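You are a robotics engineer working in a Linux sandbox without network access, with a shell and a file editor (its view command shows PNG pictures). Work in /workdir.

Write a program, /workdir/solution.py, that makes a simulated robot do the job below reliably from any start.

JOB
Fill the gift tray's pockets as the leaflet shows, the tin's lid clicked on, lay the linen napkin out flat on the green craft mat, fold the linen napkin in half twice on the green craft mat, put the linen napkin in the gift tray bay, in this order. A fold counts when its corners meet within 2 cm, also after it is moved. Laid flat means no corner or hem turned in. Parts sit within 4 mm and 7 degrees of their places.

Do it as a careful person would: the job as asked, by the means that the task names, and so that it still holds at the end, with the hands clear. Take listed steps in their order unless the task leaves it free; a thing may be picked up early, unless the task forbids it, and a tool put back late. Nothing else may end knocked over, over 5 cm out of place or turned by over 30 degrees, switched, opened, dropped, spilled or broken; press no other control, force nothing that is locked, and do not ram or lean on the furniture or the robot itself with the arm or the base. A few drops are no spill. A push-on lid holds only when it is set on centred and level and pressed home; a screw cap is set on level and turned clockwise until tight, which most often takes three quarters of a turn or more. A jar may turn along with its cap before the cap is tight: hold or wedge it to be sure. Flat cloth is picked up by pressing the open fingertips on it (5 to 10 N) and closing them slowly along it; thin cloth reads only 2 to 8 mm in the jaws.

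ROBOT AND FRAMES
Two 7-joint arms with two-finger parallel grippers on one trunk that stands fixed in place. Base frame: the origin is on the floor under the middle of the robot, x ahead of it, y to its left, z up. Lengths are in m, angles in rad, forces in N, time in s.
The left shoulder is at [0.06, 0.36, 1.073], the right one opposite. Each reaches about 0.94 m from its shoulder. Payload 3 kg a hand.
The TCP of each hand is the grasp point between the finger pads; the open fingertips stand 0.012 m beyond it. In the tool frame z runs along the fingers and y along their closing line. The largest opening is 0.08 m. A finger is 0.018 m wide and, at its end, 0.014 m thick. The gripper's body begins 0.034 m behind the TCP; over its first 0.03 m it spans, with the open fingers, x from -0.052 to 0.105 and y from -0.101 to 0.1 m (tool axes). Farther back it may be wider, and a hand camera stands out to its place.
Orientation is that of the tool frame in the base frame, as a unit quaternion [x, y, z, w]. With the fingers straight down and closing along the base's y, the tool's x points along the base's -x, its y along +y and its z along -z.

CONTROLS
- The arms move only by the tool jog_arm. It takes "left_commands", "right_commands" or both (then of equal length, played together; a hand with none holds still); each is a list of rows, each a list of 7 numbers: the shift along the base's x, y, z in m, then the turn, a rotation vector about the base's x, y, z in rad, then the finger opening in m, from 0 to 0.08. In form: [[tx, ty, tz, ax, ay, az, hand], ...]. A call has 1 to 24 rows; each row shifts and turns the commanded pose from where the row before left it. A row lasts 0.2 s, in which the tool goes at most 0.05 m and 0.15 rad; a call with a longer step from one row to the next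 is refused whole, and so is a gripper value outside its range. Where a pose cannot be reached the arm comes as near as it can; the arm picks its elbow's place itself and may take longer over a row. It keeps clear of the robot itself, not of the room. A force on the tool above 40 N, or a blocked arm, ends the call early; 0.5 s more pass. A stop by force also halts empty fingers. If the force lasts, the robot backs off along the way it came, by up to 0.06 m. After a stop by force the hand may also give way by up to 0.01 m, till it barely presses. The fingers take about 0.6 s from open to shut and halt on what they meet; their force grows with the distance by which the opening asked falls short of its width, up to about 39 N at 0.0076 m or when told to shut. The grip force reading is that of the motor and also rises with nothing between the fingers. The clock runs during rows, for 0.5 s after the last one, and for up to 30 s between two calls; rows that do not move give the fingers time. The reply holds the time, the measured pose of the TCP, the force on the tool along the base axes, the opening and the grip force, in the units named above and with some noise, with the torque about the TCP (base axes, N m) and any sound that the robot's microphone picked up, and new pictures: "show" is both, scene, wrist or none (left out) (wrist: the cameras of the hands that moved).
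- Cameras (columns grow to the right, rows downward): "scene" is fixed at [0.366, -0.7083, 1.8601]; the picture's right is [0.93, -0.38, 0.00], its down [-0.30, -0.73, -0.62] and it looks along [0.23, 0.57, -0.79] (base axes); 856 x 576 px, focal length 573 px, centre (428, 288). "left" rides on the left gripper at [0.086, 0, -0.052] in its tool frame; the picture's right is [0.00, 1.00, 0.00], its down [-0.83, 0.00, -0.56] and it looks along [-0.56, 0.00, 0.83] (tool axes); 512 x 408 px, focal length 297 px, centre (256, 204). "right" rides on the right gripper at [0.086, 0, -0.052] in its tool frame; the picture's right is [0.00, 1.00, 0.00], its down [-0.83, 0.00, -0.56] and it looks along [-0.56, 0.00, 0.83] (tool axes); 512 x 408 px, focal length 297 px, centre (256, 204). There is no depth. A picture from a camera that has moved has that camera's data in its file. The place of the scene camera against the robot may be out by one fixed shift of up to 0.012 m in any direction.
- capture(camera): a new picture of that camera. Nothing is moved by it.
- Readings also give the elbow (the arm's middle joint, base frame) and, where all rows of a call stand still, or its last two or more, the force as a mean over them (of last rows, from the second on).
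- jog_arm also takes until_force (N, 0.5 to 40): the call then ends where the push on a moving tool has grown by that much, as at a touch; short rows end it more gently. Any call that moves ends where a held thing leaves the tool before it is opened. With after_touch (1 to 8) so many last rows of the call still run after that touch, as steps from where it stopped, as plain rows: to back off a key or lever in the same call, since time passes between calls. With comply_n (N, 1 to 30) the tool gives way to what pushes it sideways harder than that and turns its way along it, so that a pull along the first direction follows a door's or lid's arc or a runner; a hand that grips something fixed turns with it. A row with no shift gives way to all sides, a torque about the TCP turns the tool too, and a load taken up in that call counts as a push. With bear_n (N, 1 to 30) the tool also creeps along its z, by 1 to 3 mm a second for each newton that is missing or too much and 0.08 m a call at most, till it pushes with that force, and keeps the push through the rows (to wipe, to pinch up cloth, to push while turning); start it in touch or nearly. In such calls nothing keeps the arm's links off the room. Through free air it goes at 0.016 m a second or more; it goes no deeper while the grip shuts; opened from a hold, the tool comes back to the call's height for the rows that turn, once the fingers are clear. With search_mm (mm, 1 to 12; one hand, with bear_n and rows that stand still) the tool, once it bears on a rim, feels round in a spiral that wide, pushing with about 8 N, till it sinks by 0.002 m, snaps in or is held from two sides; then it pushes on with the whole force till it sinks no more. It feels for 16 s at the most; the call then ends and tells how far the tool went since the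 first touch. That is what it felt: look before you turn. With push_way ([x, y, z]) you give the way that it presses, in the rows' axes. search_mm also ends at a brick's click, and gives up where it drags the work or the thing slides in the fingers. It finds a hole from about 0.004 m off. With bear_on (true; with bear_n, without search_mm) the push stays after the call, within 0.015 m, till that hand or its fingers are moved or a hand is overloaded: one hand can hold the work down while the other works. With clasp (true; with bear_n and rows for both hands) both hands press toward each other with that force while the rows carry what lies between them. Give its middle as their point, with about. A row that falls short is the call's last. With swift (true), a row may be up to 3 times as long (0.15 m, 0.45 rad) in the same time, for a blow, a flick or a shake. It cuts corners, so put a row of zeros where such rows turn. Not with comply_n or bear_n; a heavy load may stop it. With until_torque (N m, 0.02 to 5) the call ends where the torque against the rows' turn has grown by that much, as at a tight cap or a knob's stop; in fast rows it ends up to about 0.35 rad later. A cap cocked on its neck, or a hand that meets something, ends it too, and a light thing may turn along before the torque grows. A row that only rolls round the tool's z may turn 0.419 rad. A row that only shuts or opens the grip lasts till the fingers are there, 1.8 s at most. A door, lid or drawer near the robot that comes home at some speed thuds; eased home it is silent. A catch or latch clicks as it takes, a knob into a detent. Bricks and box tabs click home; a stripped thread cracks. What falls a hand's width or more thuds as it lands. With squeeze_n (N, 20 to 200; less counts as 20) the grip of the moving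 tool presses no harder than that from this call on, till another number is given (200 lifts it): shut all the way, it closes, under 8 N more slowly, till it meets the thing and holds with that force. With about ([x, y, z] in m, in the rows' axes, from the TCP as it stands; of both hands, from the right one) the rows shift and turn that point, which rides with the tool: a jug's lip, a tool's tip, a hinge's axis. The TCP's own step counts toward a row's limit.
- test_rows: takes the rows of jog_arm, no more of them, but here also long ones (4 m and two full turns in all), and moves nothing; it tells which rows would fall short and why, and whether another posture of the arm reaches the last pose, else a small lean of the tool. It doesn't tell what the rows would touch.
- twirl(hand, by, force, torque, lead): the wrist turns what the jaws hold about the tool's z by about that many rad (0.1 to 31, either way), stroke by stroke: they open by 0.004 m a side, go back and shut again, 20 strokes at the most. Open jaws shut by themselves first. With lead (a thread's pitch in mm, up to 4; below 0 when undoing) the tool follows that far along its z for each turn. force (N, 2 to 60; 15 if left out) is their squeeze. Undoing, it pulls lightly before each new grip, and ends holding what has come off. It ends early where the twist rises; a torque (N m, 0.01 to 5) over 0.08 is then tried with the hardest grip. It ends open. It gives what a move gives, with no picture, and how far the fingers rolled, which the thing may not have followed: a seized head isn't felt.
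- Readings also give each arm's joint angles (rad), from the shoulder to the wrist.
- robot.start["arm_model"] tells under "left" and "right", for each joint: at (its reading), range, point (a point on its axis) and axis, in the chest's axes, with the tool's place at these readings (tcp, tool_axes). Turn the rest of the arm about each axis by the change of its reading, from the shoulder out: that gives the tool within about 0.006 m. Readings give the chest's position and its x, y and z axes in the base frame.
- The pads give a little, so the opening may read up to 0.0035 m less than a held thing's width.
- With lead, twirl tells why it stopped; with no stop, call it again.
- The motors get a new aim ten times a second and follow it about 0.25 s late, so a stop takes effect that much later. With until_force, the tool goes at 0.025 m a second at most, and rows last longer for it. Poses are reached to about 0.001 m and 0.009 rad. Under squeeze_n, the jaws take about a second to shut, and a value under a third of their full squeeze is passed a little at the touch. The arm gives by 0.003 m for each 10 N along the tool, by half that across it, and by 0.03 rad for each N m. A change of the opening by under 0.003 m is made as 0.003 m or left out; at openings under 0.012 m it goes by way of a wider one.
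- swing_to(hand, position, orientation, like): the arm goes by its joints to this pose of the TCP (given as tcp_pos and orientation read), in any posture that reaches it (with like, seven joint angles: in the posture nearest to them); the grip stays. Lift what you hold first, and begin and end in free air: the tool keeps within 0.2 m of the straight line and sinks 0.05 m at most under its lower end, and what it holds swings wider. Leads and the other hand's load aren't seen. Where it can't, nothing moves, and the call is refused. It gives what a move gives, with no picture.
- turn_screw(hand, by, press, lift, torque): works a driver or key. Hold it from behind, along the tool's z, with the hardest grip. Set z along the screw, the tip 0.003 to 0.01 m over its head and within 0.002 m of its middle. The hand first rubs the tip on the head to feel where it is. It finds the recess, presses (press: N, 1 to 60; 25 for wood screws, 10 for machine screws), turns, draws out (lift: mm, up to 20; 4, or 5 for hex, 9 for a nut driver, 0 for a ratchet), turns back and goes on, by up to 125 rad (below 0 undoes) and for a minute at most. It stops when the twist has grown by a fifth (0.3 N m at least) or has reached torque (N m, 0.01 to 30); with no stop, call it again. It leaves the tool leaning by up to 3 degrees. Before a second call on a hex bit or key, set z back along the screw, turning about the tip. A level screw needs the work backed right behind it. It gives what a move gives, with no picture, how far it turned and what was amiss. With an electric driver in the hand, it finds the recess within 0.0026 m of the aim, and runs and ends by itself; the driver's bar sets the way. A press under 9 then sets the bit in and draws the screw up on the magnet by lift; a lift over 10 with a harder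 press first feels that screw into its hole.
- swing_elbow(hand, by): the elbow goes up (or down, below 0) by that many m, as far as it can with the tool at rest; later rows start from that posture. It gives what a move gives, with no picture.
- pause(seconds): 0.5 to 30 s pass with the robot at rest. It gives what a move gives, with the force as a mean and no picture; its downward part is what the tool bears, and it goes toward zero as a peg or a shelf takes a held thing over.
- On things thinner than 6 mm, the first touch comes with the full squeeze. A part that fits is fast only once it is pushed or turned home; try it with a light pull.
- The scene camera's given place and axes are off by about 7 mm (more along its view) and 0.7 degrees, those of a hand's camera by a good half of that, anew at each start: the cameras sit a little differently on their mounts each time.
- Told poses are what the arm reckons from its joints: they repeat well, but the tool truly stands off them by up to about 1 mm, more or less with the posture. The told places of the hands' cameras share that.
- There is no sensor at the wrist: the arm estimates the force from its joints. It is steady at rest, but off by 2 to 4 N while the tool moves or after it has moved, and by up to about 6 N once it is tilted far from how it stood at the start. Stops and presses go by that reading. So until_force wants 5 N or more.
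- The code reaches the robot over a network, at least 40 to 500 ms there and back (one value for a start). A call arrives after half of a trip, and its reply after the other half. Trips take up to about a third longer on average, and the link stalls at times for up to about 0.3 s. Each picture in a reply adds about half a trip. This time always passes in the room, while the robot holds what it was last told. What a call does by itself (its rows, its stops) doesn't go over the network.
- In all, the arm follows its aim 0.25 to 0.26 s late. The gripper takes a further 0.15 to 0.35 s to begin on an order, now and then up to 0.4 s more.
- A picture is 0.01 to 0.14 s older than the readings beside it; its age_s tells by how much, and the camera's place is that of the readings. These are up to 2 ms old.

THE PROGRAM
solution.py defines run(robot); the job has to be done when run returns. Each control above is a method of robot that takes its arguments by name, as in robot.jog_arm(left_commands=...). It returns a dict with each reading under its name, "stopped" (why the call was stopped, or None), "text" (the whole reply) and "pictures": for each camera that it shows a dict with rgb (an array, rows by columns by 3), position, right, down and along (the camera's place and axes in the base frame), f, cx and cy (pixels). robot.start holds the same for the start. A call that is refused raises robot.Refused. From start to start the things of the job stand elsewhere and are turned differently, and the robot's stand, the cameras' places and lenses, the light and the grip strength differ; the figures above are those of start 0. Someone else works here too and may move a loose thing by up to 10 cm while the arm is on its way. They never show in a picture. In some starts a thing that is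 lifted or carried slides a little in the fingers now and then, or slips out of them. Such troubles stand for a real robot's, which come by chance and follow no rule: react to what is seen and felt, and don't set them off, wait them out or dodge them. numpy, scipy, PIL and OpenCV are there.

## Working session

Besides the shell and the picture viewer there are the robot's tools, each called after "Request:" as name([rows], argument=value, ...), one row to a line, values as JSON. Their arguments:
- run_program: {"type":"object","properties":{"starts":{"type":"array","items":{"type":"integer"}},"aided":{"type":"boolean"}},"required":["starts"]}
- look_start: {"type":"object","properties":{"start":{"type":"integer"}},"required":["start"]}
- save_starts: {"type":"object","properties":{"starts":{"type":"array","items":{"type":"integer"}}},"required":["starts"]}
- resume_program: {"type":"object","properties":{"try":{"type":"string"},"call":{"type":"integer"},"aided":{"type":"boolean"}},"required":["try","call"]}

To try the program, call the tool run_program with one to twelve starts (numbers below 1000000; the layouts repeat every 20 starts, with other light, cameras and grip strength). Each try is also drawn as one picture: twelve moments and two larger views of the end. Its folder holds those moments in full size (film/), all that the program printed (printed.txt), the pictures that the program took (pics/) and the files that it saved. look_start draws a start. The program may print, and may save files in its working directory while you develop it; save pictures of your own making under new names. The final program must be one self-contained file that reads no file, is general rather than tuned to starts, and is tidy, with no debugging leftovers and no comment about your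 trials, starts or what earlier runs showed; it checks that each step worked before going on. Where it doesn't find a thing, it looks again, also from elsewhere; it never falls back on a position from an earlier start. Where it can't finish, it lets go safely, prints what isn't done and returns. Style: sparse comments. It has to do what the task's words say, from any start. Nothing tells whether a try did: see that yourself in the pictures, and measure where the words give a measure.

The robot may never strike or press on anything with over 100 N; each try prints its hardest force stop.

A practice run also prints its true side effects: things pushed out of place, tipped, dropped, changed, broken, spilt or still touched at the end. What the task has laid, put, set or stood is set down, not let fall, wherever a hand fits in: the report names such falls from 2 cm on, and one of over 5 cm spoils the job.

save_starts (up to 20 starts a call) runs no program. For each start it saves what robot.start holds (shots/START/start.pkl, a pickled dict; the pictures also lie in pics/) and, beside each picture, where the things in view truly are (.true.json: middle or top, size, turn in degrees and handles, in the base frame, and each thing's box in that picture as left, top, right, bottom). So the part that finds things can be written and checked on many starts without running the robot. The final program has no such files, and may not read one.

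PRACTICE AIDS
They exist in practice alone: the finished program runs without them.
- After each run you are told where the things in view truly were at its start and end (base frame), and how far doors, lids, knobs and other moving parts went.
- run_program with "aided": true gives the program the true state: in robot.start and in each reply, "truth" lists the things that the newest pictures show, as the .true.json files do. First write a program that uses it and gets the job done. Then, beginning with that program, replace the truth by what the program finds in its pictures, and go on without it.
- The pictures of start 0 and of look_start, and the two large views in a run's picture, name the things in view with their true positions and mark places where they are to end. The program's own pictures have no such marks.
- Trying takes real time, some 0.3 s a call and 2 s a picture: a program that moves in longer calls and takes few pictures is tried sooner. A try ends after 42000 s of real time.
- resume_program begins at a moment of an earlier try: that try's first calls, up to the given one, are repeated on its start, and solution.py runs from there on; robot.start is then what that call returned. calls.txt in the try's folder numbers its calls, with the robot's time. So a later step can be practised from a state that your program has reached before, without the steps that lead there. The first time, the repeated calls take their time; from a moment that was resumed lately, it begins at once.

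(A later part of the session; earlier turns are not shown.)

```bash
cd /workdir && ls && wc -l src/*.py && cat src/core.py
```

```text
lg.sh
mock.py
mockdir
mont.py
pics
runs
shots
solution.py
src
start0
t_col.py
t_out.py
tools.py
v
  291 src/cloth.py
  244 src/core.py
   43 src/dbg.py
  148 src/see_cloth.py
   46 src/x0.py
   23 src/x1.py
   49 src/x2.py
  105 src/x3.py
   34 src/x4.py
   25 src/x5.py
    7 src/x6.py
   57 src/x7.py
   52 src/xc.py
   61 src/xlib.py
 1185 total
"""Packs the gift tray, then lays out, folds and stows the napkin."""
import itertools

import cv2
import numpy as np
from scipy import ndimage
from scipy.optimize import least_squares
from scipy.spatial.transform import Rotation as Rot

HANDS = ("left", "right")
BENCH = 0.74
TIPS = 0.012
OPEN = 0.08
DOWN = Rot.from_quat([0, 1, 0, 0])
UP = np.array([0.0, 0.0, 1.0])
CAMERA_AT = np.array([0.086, 0.0, -0.052])
SHOULDER = {"left": np.array([0.06, 0.36, 1.073]), "right": np.array([0.06, -0.36, 1.073])}
norm = np.linalg.norm


class Trouble(Exception):
    """A step did not work."""


# ---------------------------------------------------------------- geometry

def unit(v):
    v = np.asarray(v, float)
    return v / max(norm(v), 1e-12)


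def heading(angle):
    return np.array([np.cos(angle), np.sin(angle)])


def bearing(v):
    return float(np.arctan2(v[1], v[0]))


def across(v):
    return np.array([-v[1], v[0]])


def wrap(angle, period=2 * np.pi):
    return (angle + period / 2) % period - period / 2


def at(xy, z):
    return np.array([xy[0], xy[1], z], float)


def upright(yaw=0.0, lean=0.0):
    """Fingers down, the camera behind the heading yaw, fingertips swung ahead by lean."""
    return Rot.from_euler("z", yaw) * Rot.from_euler("y", -lean) * DOWN


def radial(hand, xy):
    return bearing(np.asarray(xy)[:2] - SHOULDER[hand][:2])


def stretch(hand, pos, rot):
    """Distance from the shoulder to the wrist."""
    z = rot.apply(UP)
    v = np.asarray(pos) - 0.207 * z - SHOULDER[hand]
    axial = v @ z
    return float(np.hypot(axial, norm(v - axial * z) - 0.088))


def wrist_room(hand, xy, yaw):
    """Angle left to the nearer stop of the last joint; yaw is not wrapped."""
    turn = (yaw - radial(hand, xy)) * (1 if hand == "left" else -1)
    return min(2.07 - turn, turn + 3.64)


def reaching(hand, pos, yaw):
    """The most upright orientation with this yaw that the arm reaches comfortably."""
    side = at(across(heading(radial(hand, pos))), 0.0)
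    for lean in sorted(np.radians(np.arange(-30, 76, 2)), key=abs):
        rot = Rot.from_rotvec(-lean * side) * upright(yaw)
        if 0.27 <= stretch(hand, pos, rot) <= 0.69:
            return rot
    leans = np.radians(np.arange(0, 76, 2))
    return min((Rot.from_rotvec(-a * side) * upright(yaw) for a in leans), key=lambda r: stretch(hand, pos, r))


class View:
    """A picture with the pose of its camera."""

    def __init__(self, picture, mount=None):
        self.rgb = np.asarray(picture["rgb"])
        self.told = np.array(picture["position"], float), Rot.from_matrix(
            np.array([picture["right"], picture["down"], picture["along"]], float).T).as_matrix()
        self.f, self.centre = picture["f"], np.array([picture["cx"], picture["cy"]]) - 0.5
        self.size = self.rgb.shape[1::-1]
        self.correct(np.zeros(6) if mount is None else mount)

    def correct(self, mount):
        pos, axes = self.told
        self.pos = pos + axes @ mount[:3]
        self.axes = axes @ Rot.from_rotvec(mount[3:]).as_matrix()

    def project(self, points):
        q = (np.asarray(points, float) - self.pos) @ self.axes
        return q[..., :2] / np.maximum(q[..., 2:], 1e-4) * self.f + self.centre

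    def ray(self, pixels):
        q = (np.asarray(pixels, float) - self.centre) / self.f
        return np.concatenate([q, np.ones_like(q[..., :1])], -1) @ self.axes.T

    def on_plane(self, pixels, z):
        d = self.ray(pixels)
        return self.pos + d * (z - self.pos[2]) / np.minimum(d[..., 2:], -1e-6)

    def sample(self, image, pixels):
        p = np.asarray(pixels, np.float32)
        grid = p.reshape(-1, p.shape[-2], 2)
        out = cv2.remap(image, grid[..., 0], grid[..., 1], cv2.INTER_LINEAR, borderValue=0)
        return out.reshape(p.shape[:-1] + image.shape[2:])


class Chart:
    """A level raster over the bench: columns run along x, rows along y."""

    def __init__(self, middle, half, step):
        self.step = step
        self.origin = np.asarray(middle, float)[:2] - half
        n = np.round(2 * np.broadcast_to(half, 2) / step).astype(int) + 1
        self.xy = self.origin + step * np.stack(np.meshgrid(np.arange(n[0]), np.arange(n[1])), -1)

    def draw(self, view, image, z):
        points = np.concatenate([self.xy, np.full(self.xy.shape[:2] + (1,), z)], -1)
        return view.sample(image, view.project(points))

    def world(self, cells):
        return self.origin + self.step * np.asarray(cells, float)

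    def cell(self, xy):
        return (np.asarray(xy, float) - self.origin) / self.step


# ---------------------------------------------------------------- the robot

class Rig:
    """Both arms, moved through absolute poses."""

    def __init__(self, robot):
        self.robot = robot
        self.state = dict(robot.start)
        self.grip = {h: OPEN for h in HANDS}
        self.mount = {h: np.zeros(6) for h in HANDS}
        self.heard = ""
        dbg_init(self)  #DBG
        self.aim = {h: (self.pos(h), self.rot(h)) for h in HANDS}

    def call(self, control, **arguments):
        reply = getattr(self.robot, control)(**arguments)
        self.state.update(reply)
        self.heard += "".join(line for line in reply["text"].lower().splitlines() if "sound" in line or "heard" in line)
        dbg_call(self, control, arguments, reply)  #DBG
        return reply

    def pos(self, hand):
        return np.array(self.state[hand + "_tcp_pos"], float)

    def rot(self, hand):
        return Rot.from_quat(self.state[hand + "_orientation"])

    def force(self, hand):
        return np.array(self.state[hand + "_contact_force"], float)

    def width(self, hand):
        return float(self.state[hand + "_grip_width"])

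    def joints(self, hand):
        return np.array(self.state[hand + "_joint angles"], float)

    def yaw(self, hand):
        """The hand's yaw, unwrapped the way its last joint stands."""
        y = self.rot(hand).apply([0, 1, 0])
        rough = radial(hand, self.pos(hand)) + self.joints(hand)[6] * (1 if hand == "left" else -1)
        return rough + wrap(bearing(y) - np.pi / 2 - rough)

    def look(self, hand):
        view = View(self.call("capture", camera=hand)["pictures"][hand], self.mount[hand])
        view.opening = self.width(hand)
        return view

    def play(self, rows, **options):
        """Sends rows in as many calls as needed; returns why they stopped, or None."""
        for first in range(0, len(next(iter(rows.values()))), 24):
            batch = {h: np.array(r[first:first + 24], float) for h, r in rows.items()}
            stopped = self.call("jog_arm", **{h + "_commands": r.tolist() for h, r in batch.items()}, **options)["stopped"]
            for h, r in batch.items():
                pos, rot = self.aim[h]
                for row in r:
                    pos, rot = pos + row[:3], Rot.from_rotvec(row[3:6]) * rot
                self.aim[h] = pos, rot
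                if not stopped and (norm(pos - self.pos(h)) > 0.014 or (rot * self.rot(h).inv()).magnitude() > 0.12):
                    stopped = "fell short"
                    log("FELL SHORT", h, pos)  #DBG
            if stopped:
                self.aim.update({h: (self.pos(h), self.rot(h)) for h in rows})
                return stopped
        return None

    def travel(self, *stations, pace=0.048, **options):
        """Each station maps hands to (position, orientation, opening); None keeps a value."""
        hands = [h for h in HANDS if any(h in s for s in stations)]
        now = dict(self.aim)
        rows = {h: [] for h in hands}
        for station in stations:
            steps = {}
            for h in hands:
                pos, rot, grip = (*station.get(h, ()), None, None, None)[:3]
                pos = now[h][0] if pos is None else np.asarray(pos, float)
                rot = now[h][1] if rot is None else rot
                if grip is not None:
                    self.grip[h] = float(np.clip(grip, 0.0, OPEN))
                steps[h] = np.r_[pos - now[h][0], (rot * now[h][1].inv()).as_rotvec()]
                now[h] = pos, rot
            need = max(max(norm(s[:3]) / station.get("pace", pace), norm(s[3:]) / 0.145) for s in steps.values())
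            n = max(int(np.ceil(need)), station.get("rows", 1))
            for h in hands:
                rows[h] += [np.r_[steps[h] / n, self.grip[h]]] * n
        return self.play(rows, **options)

    def route(self, hand, pos, yaw, lean=None, grip=None):
        """Stations of a straight move in which the wrist turns the way its joint allows."""
        start, pos, yaw0 = self.pos(hand), np.asarray(pos, float), self.yaw(hand)
        goal = reaching(hand, pos, yaw) if lean is None else upright(yaw, lean)
        tilt0 = (upright(yaw0).inv() * self.rot(hand)).as_rotvec()
        tilt1 = (upright(yaw).inv() * goal).as_rotvec()
        n = int(np.ceil(abs(yaw - yaw0) / 1.4)) or 1
        return [{hand: (start + t * (pos - start),
                        upright(yaw0 + t * (yaw - yaw0)) * Rot.from_rotvec(tilt0 + t * (tilt1 - tilt0)), grip)}
                for t in np.arange(1, n + 1) / n]

    def go(self, hand, pos=None, rot=None, grip=None, **options):
        return self.travel({hand: (pos, rot, grip)}, **options)


def viewpoint(camera, yaw, lean):
    """Where the TCP is when the hand's camera is at this place."""
    return np.asarray(camera, float) - upright(yaw, lean).apply(CAMERA_AT)
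```

```bash
cd /workdir && cat src/cloth.py && cat src/dbg.py && cat src/x7.py
```

```text
# ---------------------------------------------------------------- handling the napkin

TOUCH = MAT + TIPS
BITE = 0.04
HELD_EDGE = SIDE - 2 * BITE


def stance(hand, xy, yaw, floor=MAT):
    """The pose that sets both fingertips down at xy, or None where it is out of reach."""
    for lean in sorted(np.radians(np.arange(-30, 23, 2)), key=abs):
        ahead = TIPS * np.sin(lean) - 0.007 * np.clip(lean / 0.1, -1, 1)
        pos = at(xy - ahead * heading(yaw), floor + TIPS * np.cos(lean) + 0.007 * abs(np.sin(lean)))
        if 0.26 < stretch(hand, pos, upright(yaw, lean)) < 0.694:
            return pos, upright(yaw, lean), lean
    return None


def easy_yaw(hand, xy, yaw, period=np.pi):
    turns = [yaw + k * period for k in range(-4, 5)]
    return min(turns, key=lambda y: abs(y - radial(hand, xy)) + 10 * (wrist_room(hand, xy, y) < 0.3))


def in_reach(hand, pos):
    return stretch(hand, pos, reaching(hand, pos, 0.0)) <= 0.692


class Pinch:
    """Where and how a hand pinches; slide is the way it goes while it shuts."""

    def __init__(self, hand, xy, yaw, opening=BITE, slide=(0, 0), floor=MAT):
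        self.hand, self.xy, self.yaw, self.opening, self.floor = hand, np.asarray(xy, float), yaw, opening, floor
        self.slide = np.asarray(slide, float)
        self.pose = stance(hand, self.xy, yaw, floor)


def corner_pinch(hand, corner, edge, yaw=None, along=0.0):
    """Closes along one edge of a corner, with that edge between the fingertips."""
    e = corner.edges[edge]
    inward = across(e) * np.sign(across(e) @ corner.inward)
    xy = corner.tip + e * (BITE / 2 + 0.004 + along) + inward * 0.009
    yaw = easy_yaw(hand, xy, bearing(inward)) if yaw is None else yaw + wrap(bearing(inward) - yaw, np.pi)
    return Pinch(hand, xy, yaw, slide=e * 0.4 * BITE)


class Napkin:
    """The work on the napkin."""

    def __init__(self, rig):
        self.rig, self.mat, self.near, self.right = rig, None, 0.0, 0.0

    def spot(self, x, y):
        """A place given from the near right corner of the napkin's place on the mat."""
        return self.mat.world([self.near + x, self.right + y])

    # ------------------------------------------------------------ looking

    def view_from(self, xy, height, hand="left"):
        rig, xy, lean = self.rig, np.asarray(xy, float), np.radians(-20)
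        yaw = float(np.clip(radial(hand, xy), -0.3, 0.3)) if hand == "left" else radial(hand, xy)
        pos = viewpoint(at(xy - heading(yaw) * height * 0.15, MAT + height), yaw, lean)
        while stretch(hand, pos, upright(yaw, lean)) > 0.68:
            pos, lean = pos - at(heading(radial(hand, pos)) * 0.015, 0), lean + 0.03
        rig.travel(*rig.route(hand, pos, yaw, lean, OPEN))
        return rig.look(hand)

    def find_mat(self, views):
        mat = green_area(views)
        for _ in range(3):
            views = views + [self.view_from(np.array([0.6, 0.4]) if mat is None else mat.centre, 0.56)]
            found = green_area(views[-1:])
            mat = found if found is not None and found.half.min() > 0.24 else green_area(views)
            if mat is found and mat is not None:
                self.mat = mat
                self.right = 0.012 - mat.half[1]
                self.near = 0.015 - mat.half[0]
                while min(norm(self.spot(0, y) - SHOULDER["left"][:2]) for y in (0.28, 0.38)) < 0.31:
                    self.near += 0.005
                log("mat", mat.centre, mat.yaw, mat.half, "origin", self.spot(0, 0))  #DBG
                return views[-1]
        raise Trouble("the mat was not found")

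    def outline(self, view, z=MAT + 0.002):
        mask = napkin_pixels(view, self.mat)
        shape = None if mask is None else Outline(view, mask, z)
        if shape is not None:  #DBG
            log("outline", round(shape.area / SIDE ** 2, 3), [(c.tip.round(3).tolist(), int(c.angle), np.round(c.lengths, 2).tolist(), round(float(c.doubt), 1)) for c in shape.corners if c.doubt < 5])  #DBG
        return shape

    def survey(self, xy, height=0.44):
        for guess, above in ((xy, height), (self.mat.centre, 0.56), (self.mat.world([0.05, -0.4]), 0.5)):
            shape = self.outline(self.view_from(guess, above))
            if shape is not None and (shape.seen.mean() < 0.98 or norm(shape.centre - guess) > 0.12):
                shape = self.outline(self.view_from(shape.centre, height + 0.03))
            if shape is not None and shape.area > 0.004:
                return shape
        raise Trouble("the napkin was not found")

    # ------------------------------------------------------------ moves

    def move(self, *stations, **options):
        stopped = self.rig.travel(*stations, **options)
        if stopped:
            raise Trouble(f"a move ended early: {stopped}")

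    def park(self):
        rig = self.rig
        pos = rig.pos("right")
        rig.travel({"right": (at(pos, max(pos[2], 0.86)),)}, *rig.route("right", [0.40, self.spot(0, -0.36)[1] - 0.03, 0.98], 0.3, 0.0))

    def set_down(self, poses):
        """Lowers fingertips on to cloth; many layers may stop them early."""
        rig = self.rig
        self.move({h: (pose[0] + UP * 0.012, pose[1]) for h, pose in poses.items()} | {"pace": 0.03})
        for _ in range(2):
            if not rig.travel({h: (pose[0],) for h, pose in poses.items()} | {"pace": 0.004}):
                break

    def pinch(self, *pinches, above=0.05):
        rig = self.rig
        if any(p.pose is None for p in pinches):
            raise Trouble("a corner is out of reach")
        for p in pinches:
            self.move(*rig.route(p.hand, p.pose[0] + UP * above, p.yaw, p.pose[2], p.opening))
        self.set_down({p.hand: p.pose for p in pinches})
        openings = [*np.arange(pinches[0].opening - 0.007, 0.012, -0.007), 0.0, 0.0]
        rig.play({p.hand: [[*(p.slide / len(openings)), 0, 0, 0, 0.02 * (-1) ** i, o] for i, o in enumerate(openings)] for p in pinches})
        rig.grip.update({p.hand: 0.0 for p in pinches})
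        rig.travel({p.hand: (rig.pos(p.hand) + UP * 0.03,) for p in pinches} | {"pace": 0.015})
        self.check(*(p.hand for p in pinches))

    def check(self, *hands):
        for hand in hands:
            if self.rig.width(hand) < 0.0012:
                raise Trouble(f"the {hand} hand holds no cloth")

    def drop(self, *hands):
        rig = self.rig
        rig.travel({h: (None, None, 0.04) for h in hands} | {"rows": 4}, {h: (rig.pos(h) + UP * 0.07,) for h in hands})

    def bar(self, right, z, angle, width, yaws):
        """Both hands on a level line; the left one stands across the heading angle from the right one."""
        station = {}
        for hand, xy, side in (("right", right, -1), ("left", right + width * across(heading(angle)), 1)):
            splay = Rot.from_rotvec(at(heading(angle), 0) * -side * np.clip((0.285 - width) / 0.38, 0, 0.5))
            station[hand] = (at(xy, z), splay * reaching(hand, at(xy, z), yaws[hand]))
        return station

    def swing(self, right, z, angle, width, yaws):
        """Stations from where both hands are to a bar."""
        rig = self.rig
        span = (rig.pos("left") - rig.pos("right"))[:2]
        angle0 = angle + wrap(bearing(span) - np.pi / 2 - angle)
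        start = np.r_[rig.pos("right"), angle0, norm(span), rig.yaw("left"), rig.yaw("right")]
        end = np.r_[right, z, angle, width, yaws["left"], yaws["right"]]
        n = max(3, int(np.abs(end - start).max() / 0.4))
        stations = []
        for t in np.arange(1, n + 1) / n:
            s = start + t * (end - start)
            s[2] = start[2] + np.sqrt(t) * (end[2] - start[2])
            stations.append(self.bar(s[:2], s[2], s[3], s[4], {"left": s[5], "right": s[6]}))
        return stations

    def draw(self, x0, x1, y, width, yaws, top, low):
        """Lifts the cloth with both hands, then draws it over the mat from x0 to x1."""
        way, stations = np.sign(x1 - x0), []
        for x, z in ((x0, top + 0.03), (x0 + way * 0.06, top - 0.05), ((x0 + x1) / 2, (top + low) / 2), (x1 - way * 0.035, low + 0.02), (x1, low)):
            shift = 0.0
            while not in_reach("right", at(self.spot(x, y - shift), TOUCH + z)) and shift < 0.3:
                shift += 0.01
            stations.append((self.spot(x, y - shift), TOUCH + z, self.mat.yaw, width, yaws))
        self.move(*self.swing(*stations[0]), {"rows": 2})
        self.check(*HANDS)
        if V.get("shake"):  #DBG
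            self.shake(HANDS)  #DBG
        self.rig.look("right")  #DBG
        self.move(*(self.bar(*s) for s in stations[1:]), pace=0.035)
        self.check(*HANDS)

    def shake(self, hands):
        rows = [[0, 0, dz, 0, 0, 0, 0] for dz in (-0.05, 0.05) * 3] + [[0] * 7] * 3
        self.rig.play({h: rows for h in hands}, swift=True)

    def spread(self, places, yaw, floor=MAT):
        """Sets both pinches down and opens them along the held edge."""
        poses = {h: stance(h, places[h], yaw, floor) for h in HANDS}
        if None in poses.values():
            raise Trouble("the napkin cannot be set down here")
        self.set_down(poses)
        out = {h: at(across(heading(yaw)), 0) * side * 0.018 for h, side in zip(HANDS, (1, -1))}
        self.rig.travel({h: (poses[h][0] + out[h], None, BITE + 0.008) for h in HANDS} | {"rows": 5})
        self.rig.travel({h: (poses[h][0] + out[h] + UP * 0.06,) for h in HANDS})

    # ------------------------------------------------------------ laying it out

    def trail(self):
        """The left hand draws the cloth over the mat; gives the outline of the end that trails."""
        rig, way = self.rig, heading(self.mat.yaw + np.radians(62))
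        aim = self.spot(0.09, 0.07)
        yaw = easy_yaw("left", aim, rig.yaw("left"), 2 * np.pi)
        poses = [at(aim + way * d, TOUCH + z) for d, z in ((-0.15, 0.47), (0.32, 0.09), (0.37, 0.08))]
        self.move({"left": (at(rig.pos("left"), TOUCH + 0.2),)}, *rig.route("left", poses[0], yaw), {"rows": 2})
        self.check("left")
        if V.get("shake"):  #DBG
            self.shake(["left"])  #DBG
        self.move(*({"left": (p, reaching("left", p, yaw))} for p in poses[1:]), pace=0.04)
        self.check("left")
        return aim, way

    def let_go(self, hand):
        rig = self.rig
        rig.go(hand, at(rig.pos(hand), TOUCH + 0.018), pace=0.03)
        self.drop(hand)

    def gather(self, shape):
        """From any heap to two neighbouring corners in the hands."""
        rig = self.rig
        tag("P")  #DBG
        edge = shape.points[np.argmax(self.mat.local(shape.points)[:, 1])]
        xy = edge + unit(shape.centre - edge) * V["inset"]
        self.pinch(Pinch("left", xy, easy_yaw("left", xy, self.mat.yaw), 0.06, floor=BENCH + 0.003), above=0.1)
        aim, way = self.trail()
        for again in (True, True, False):
            tag("A")  #DBG
            held = rig.pos("left")[:2]
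            self.move(*rig.route("right", at(aim - way * 0.02, TOUCH + 0.15), radial("right", aim), 0.0, OPEN))
            shape = self.outline(rig.look("right"))
            if shape is None:
                raise Trouble("the napkin's end was not seen")
            reach = norm(shape.points[shape.seen & (norm(shape.points - aim, axis=1) < 0.22)] - held, axis=1).max()
            tips = sorted((c for c in shape.corners if norm(c.tip - aim) < 0.22), key=lambda c: c.doubt + ((reach - norm(c.tip - held)) / 0.05) ** 2)
            log("reach", reach)  #DBG
            if tips and tips[0].doubt < 1.3 and norm(tips[0].tip - held) > max(V["long"] if again else 0, 0.29, reach - 0.06):
                break
            if not again:
                raise Trouble("no corner came free")
            tag("X")  #DBG
            self.park()
            self.let_go("left")
            far = np.argmax(np.where(shape.seen & (norm(shape.points - aim, axis=1) < 0.22), norm(shape.points - held, axis=1), 0))
            if tips and tips[0].doubt < 2.5:
                side = int(np.argmax(tips[0].lengths))
                grip = corner_pinch("left", tips[0], side, along=np.clip(tips[0].lengths[side] - 0.04, 0, 0.08))
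            else:
                xy = shape.points[far] + unit(held - shape.points[far]) * 0.02
                grip = Pinch("left", xy, easy_yaw("left", xy, bearing(way)))
            self.pinch(grip)
            self.trail()
        first = tips[0]
        span = norm(first.tip - held)
        options = [corner_pinch("right", first, e) for e in (0, 1)]
        grip = min((p for p in options if p.pose), key=lambda p: abs(p.yaw - radial("right", p.xy) + 0.5), default=options[0])
        self.pinch(grip)
        skew = wrap(bearing(first.inward) - grip.yaw)
        tag("S3")  #DBG
        yaws = {"left": easy_yaw("left", aim, rig.yaw("left"), 2 * np.pi), "right": easy_yaw("right", aim, self.mat.yaw + np.pi / 2 - skew, 2 * np.pi)}
        self.draw(0.37, 0.0, 0.03, span - 0.02, yaws, 0.32, 0.02)
        self.drop("left")
        tag("D")  #DBG
        held = rig.pos("right")[:2]
        shape = self.outline(self.view_from(self.spot(0.22, 0.24), 0.36))
        if shape is None:
            raise Trouble("the napkin was not seen")
        tips = [c for c in shape.corners if 0.24 < norm(c.tip - held) < 0.335 and self.mat.local(c.tip)[0] > self.near + 0.1]
        if not tips:
            raise Trouble("no second corner came free")
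        second = min(tips, key=lambda c: c.doubt - self.mat.local(c.tip)[0] / 0.05)
        self.pinch(corner_pinch("left", second, second.edge_toward(held), bearing(second.tip - held) - np.pi / 2))
        tag("S4")  #DBG
        yaws = {"left": self.mat.yaw, "right": easy_yaw("right", aim, self.mat.yaw + np.radians(V["twist"]) - skew, 2 * np.pi)}
        self.draw(-0.01, 0.36, 0.03, HELD_EDGE, yaws, 0.33, 0.015)
        self.drop(*HANDS)

    def take_near_edge(self, shape):
        pairs = []
        for a, b in itertools.permutations(shape.corners, 2):
            angle = wrap(bearing(b.tip - a.tip) - np.pi / 2 - self.mat.yaw)
            if abs(angle) < 0.8 and (shape.centre - a.tip) @ heading(angle + self.mat.yaw) > 0.03 and 0.25 < norm(b.tip - a.tip) < SIDE + 0.03:
                pairs.append((a.doubt + b.doubt + ((SIDE - norm(b.tip - a.tip)) / 0.03) ** 2, angle + self.mat.yaw, a, b))
        if not pairs:
            raise Trouble("no clean edge lies near")
        doubt, angle, a, b = min(pairs, key=lambda p: p[0])
        log("pair", doubt, a.tip, b.tip, norm(a.tip - b.tip))  #DBG
        self.pinch(corner_pinch("left", b, b.edge_toward(a.tip), angle), corner_pinch("right", a, a.edge_toward(b.tip), angle))

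    def lay(self, shape):
        self.take_near_edge(shape)
        yaws = {h: self.mat.yaw for h in HANDS}
        self.draw(0.40, 0.009, BITE, HELD_EDGE, yaws, 0.33, 0.012)
        self.spread({"right": self.spot(0.009, BITE), "left": self.spot(0.009, BITE + HELD_EDGE)}, self.mat.yaw)


# ---------------------------------------------------------------- development only
import time, json, traceback
np.set_printoptions(precision=4, suppress=True, linewidth=200)
_T0 = time.time()
_LOG = open('log.txt', 'w')
_PICS = open('pics.jsonl', 'w')
TRUTH = {}
TAG = ['']
def log(*a):
    print(*a, file=_LOG); _LOG.flush()
def tag(s):
    TAG[0] = s; log('##', s)
def _truth(reply):
    for t in reply.get('truth', []) or []:
        TRUTH[t['name']] = t
def dbg_init(rig):
    _truth(rig.robot.start); rig.ncall = 0
    if 'left_tcp_pos' not in rig.state:
        rig.call('pause', seconds=0.5)
    for h in HANDS:
        rig.grip[h] = 0.0 if rig.state[h + '_finger_force'] > 3 else min(OPEN, rig.width(h))
def dbg_call(rig, control, arguments, reply):
    rig.ncall += 1
    _truth(reply)
    for c, p in (reply.get('pictures') or {}).items():
        n = [t for t in reply.get('truth', []) or [] if t['name'] == 'linen napkin']
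        print(json.dumps(dict(call=rig.ncall, cam=c, tag=TAG[0], truth=reply.get('truth'), mount=list(rig.mount.get(c, np.zeros(6))),
              state={k: v for k, v in rig.state.items() if k.startswith(c + '_')})), file=_PICS); _PICS.flush()
        log(f'{rig.ncall} pic {c}', *([n[0]['own_corners'], n[0]['lies_open'], n[0]['top_z']] if n else []))
    if 't' in reply:
        hs = [h for h in HANDS if h + '_commands' in arguments or arguments.get('hand') == h] or HANDS
        opts = {k: v for k, v in arguments.items() if not k.endswith('_commands')}
        extra = [l for l in reply['text'].splitlines() if not l.startswith(('t:', 'left_', 'right_', 'chest', 'left joints allow', 'right joints allow'))]
        log(f"{rig.ncall} t{reply['t']:.1f} w{time.time() - _T0:.0f} {control[:3]}", opts or '',
            *[f"{h[0].upper()} {reply[h + '_tcp_pos']} F{reply[h + '_contact_force']} g{reply[h + '_grip_width']} {reply[h + '_finger_force']}N q{[round(x, 2) for x in reply[h + '_joint angles']]}" for h in hs], *extra)
def own(rig=None):
    return np.array(TRUTH['linen napkin']['own_corners'])
KEYS={0: [0.5045, 0.2239, 1.0019, 0.4455, -0.7401, 1.0078], 1: [0.4825, 0.0552, 1.001, 0.4407, -0.2865, 1.0281], 2: [0.5672, 0.1374, 1.0884, 0.4096, -0.3438, 1.0205], 3: [0.5424, 0.433, 1.0233, 0.4055, -0.0625, 1.0859], 4: [0.6522, 0.1412, 1.0043, 0.4503, -0.3028, 1.0163], 5: [0.5143, 0.1981, 1.0829, 0.4838, -0.2006, 1.0265], 6: [0.608, 0.1616, 1.0622, 0.5004, -0.2942, 0.9942], 7: [0.4968, 0.1637, 1.0355, 0.5921, -0.22, 1.0062], 8: [0.6512, 0.2378, 1.0629, 0.5819, -0.2793, 0.9965], 9: [0.6437, 0.1803, 1.0487, 0.4988, -0.2137, 0.9944], 10: [0.4718, 0.2329, 0.9857, 0.5518, -0.1617, 1.0091], 11: [0.4782, 0.2186, 1.0223, 0.5694, -0.2033, 0.9887], 12: [0.5613, 0.2581, 1.0586, 0.5896, -0.2763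, 1.0504], 13: [0.5546, 0.3562, 0.9852, 0.6297, -0.1465, 0.9944], 14: [0.568, 0.2035, 1.0897, 0.6045, -0.2814, 0.995], 15: [0.6053, 0.1941, 1.0828, 0.4809, -0.2229, 1.0728], 16: [0.6344, 0.2862, 1.0479, 0.4961, -0.2771, 1.0092], 17: [0.5786, 0.2273, 1.0855, 0.5713, -0.245, 1.069], 18: [0.602, 0.3055, 1.054, 0.5494, -0.2562, 1.0914], 19: [0.4819, 0.0565, 1.0174, 0.5727, -0.3296, 1.0744]}
def which(robot):
    v = np.array(robot.start['left_tcp_pos'] + robot.start['right_tcp_pos'])
    return min(KEYS, key=lambda k: np.abs(v - KEYS[k]).sum())
V = {}
VAR = {}
for i, k in enumerate([5, 12, 7, 6, 1, 2, 19, 9, 14, 4, 11, 0]):
    VAR[k] = dict(twist=[90, 135, 45][i % 3], shake=(i // 3) % 2, long=[0.29, 0.36][i // 6], inset=[0.03, 0.05][i % 2], hover=[0, 0.008][i % 2], lean2=[0, 30][(i // 2) % 2], g2=[0.08, 0.05][(i // 4) % 2])
def status(name):
    n = TRUTH['linen napkin']; print(name, n['lies_open'], end='; ')
def quad(nap, shape):
    box = enclosing(shape.points); out = []
    for sx, sy in ((-1, -1), (-1, 1), (1, 1), (1, -1)):
        q = box.world(box.half * [sx, sy]); c = min(shape.corners, key=lambda c: norm(c.tip - q), default=None)
        out.append(c.tip if c is not None and norm(c.tip - q) < 0.03 else q)
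    return box, np.array(out)
def fold1(nap, shape):
    rig = nap.rig; box, q = quad(nap, shape)
    nap.take_near_edge(shape)
    start = rig.pos('right')[:2]; v = unit(q[2] - q[3]); u = -across(v); yaw = bearing(u)
    end = (q[2] + q[3]) / 2 - v * HELD_EDGE / 2 - u * 0.004; yaws = {h: yaw for h in HANDS}
    nap.move(*(nap.bar(start + t * (end - start), TOUCH + z, yaw, HELD_EDGE, yaws) for t, z in ((0.15, 0.09), (0.4, 0.145), (0.6, 0.14), (0.85, 0.075), (0.97, 0.025))), pace=0.03)
    rig.look('left'); rig.look('right')
    poses = {}
    for h, xy in (('right', end), ('left', end + v * HELD_EDGE)):
        s = stance(h, xy, yaw, MAT + 0.002 + V['hover']); p = at(xy, TOUCH + 0.008 + V['hover'])
        poses[h] = s if s else (p, reaching(h, p, yaw))
    nap.set_down(poses)
    out = {h: at(v, 0) * side * 0.018 for h, side in zip(HANDS, (1, -1))}
    rig.travel({h: (poses[h][0] + out[h], None, BITE + 0.008) for h in HANDS} | {"rows": 5})
    rig.travel({h: (poses[h][0] + out[h] + UP * 0.06,) for h in HANDS})
    rig.look('left'); rig.look('right')
def fold2(nap, shape):
    rig = nap.rig; box, q = quad(nap, shape)
    a, b = (q[1] + q[2]) / 2, (q[0] + q[3]) / 2; u = unit(b - a); yaw = easy_yaw('left', a, bearing(u), 2 * np.pi)
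    nap.pinch(Pinch('left', a + u * 0.012, yaw, V['g2']))
    rig.look('left')
    lean = -np.radians(V['lean2']); L = norm(b - a)
    nap.move(*({'left': (at(a + u * L * t, TOUCH + z), upright(yaw, lean * min(1, t * 1.5)))} for t, z in ((0.15, 0.09), (0.4, 0.145), (0.6, 0.14), (0.85, 0.075), (0.97, 0.03))), pace=0.03)
    rig.look('left')
    nap.set_down({'left': (at(b - u * 0.004, TOUCH + 0.005 + V['hover']), upright(yaw, lean))})
    rig.travel({'left': (None, None, OPEN), 'rows': 5}, {'left': (rig.pos('left') + UP * 0.06,)}); rig.look('left')
def gaps():
    c = own(); print(sorted(np.round([norm(c[i] - c[j]) for i in range(4) for j in range(i)], 3).tolist()), end='; ')
def run(robot):
    rig = Rig(robot); V.update(VAR[which(robot)]); log(V)
    nap = Napkin(rig)
    try:
        rig.travel(*rig.route('right', [0.40, -0.3, 1.0], 0.3, 0.0))
        view = nap.find_mat([View(robot.start['pictures']['left'])])
        log('true mat', TRUTH['green craft mat']['top'])
        shape = nap.survey(nap.mat.world([0.09, -0.41]), 0.4)
        nap.gather(shape); nap.park(); tag('o4')
        shape = nap.survey(nap.spot(0.18, 0.17)); status('rough')
        tag('S5'); nap.lay(shape); nap.park(); tag('o5')
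        shape = nap.survey(nap.spot(0.17, 0.17)); status('fine')
        if TRUTH['linen napkin']['lies_open'] < 0.85: return
        tag('F1'); fold1(nap, shape); nap.park(); tag('o6'); shape = nap.survey(nap.spot(0.25, 0.17), 0.36); status('f1'); gaps()
        tag('F2'); fold2(nap, shape); tag('o7'); shape = nap.survey(nap.spot(0.25, 0.08), 0.3); status('f2'); gaps()
    except Trouble as e: log('TROUBLE', e); print(TAG[0], str(e)[:60])
    except Exception: log(traceback.format_exc()); print(traceback.format_exc()[-300:])
```

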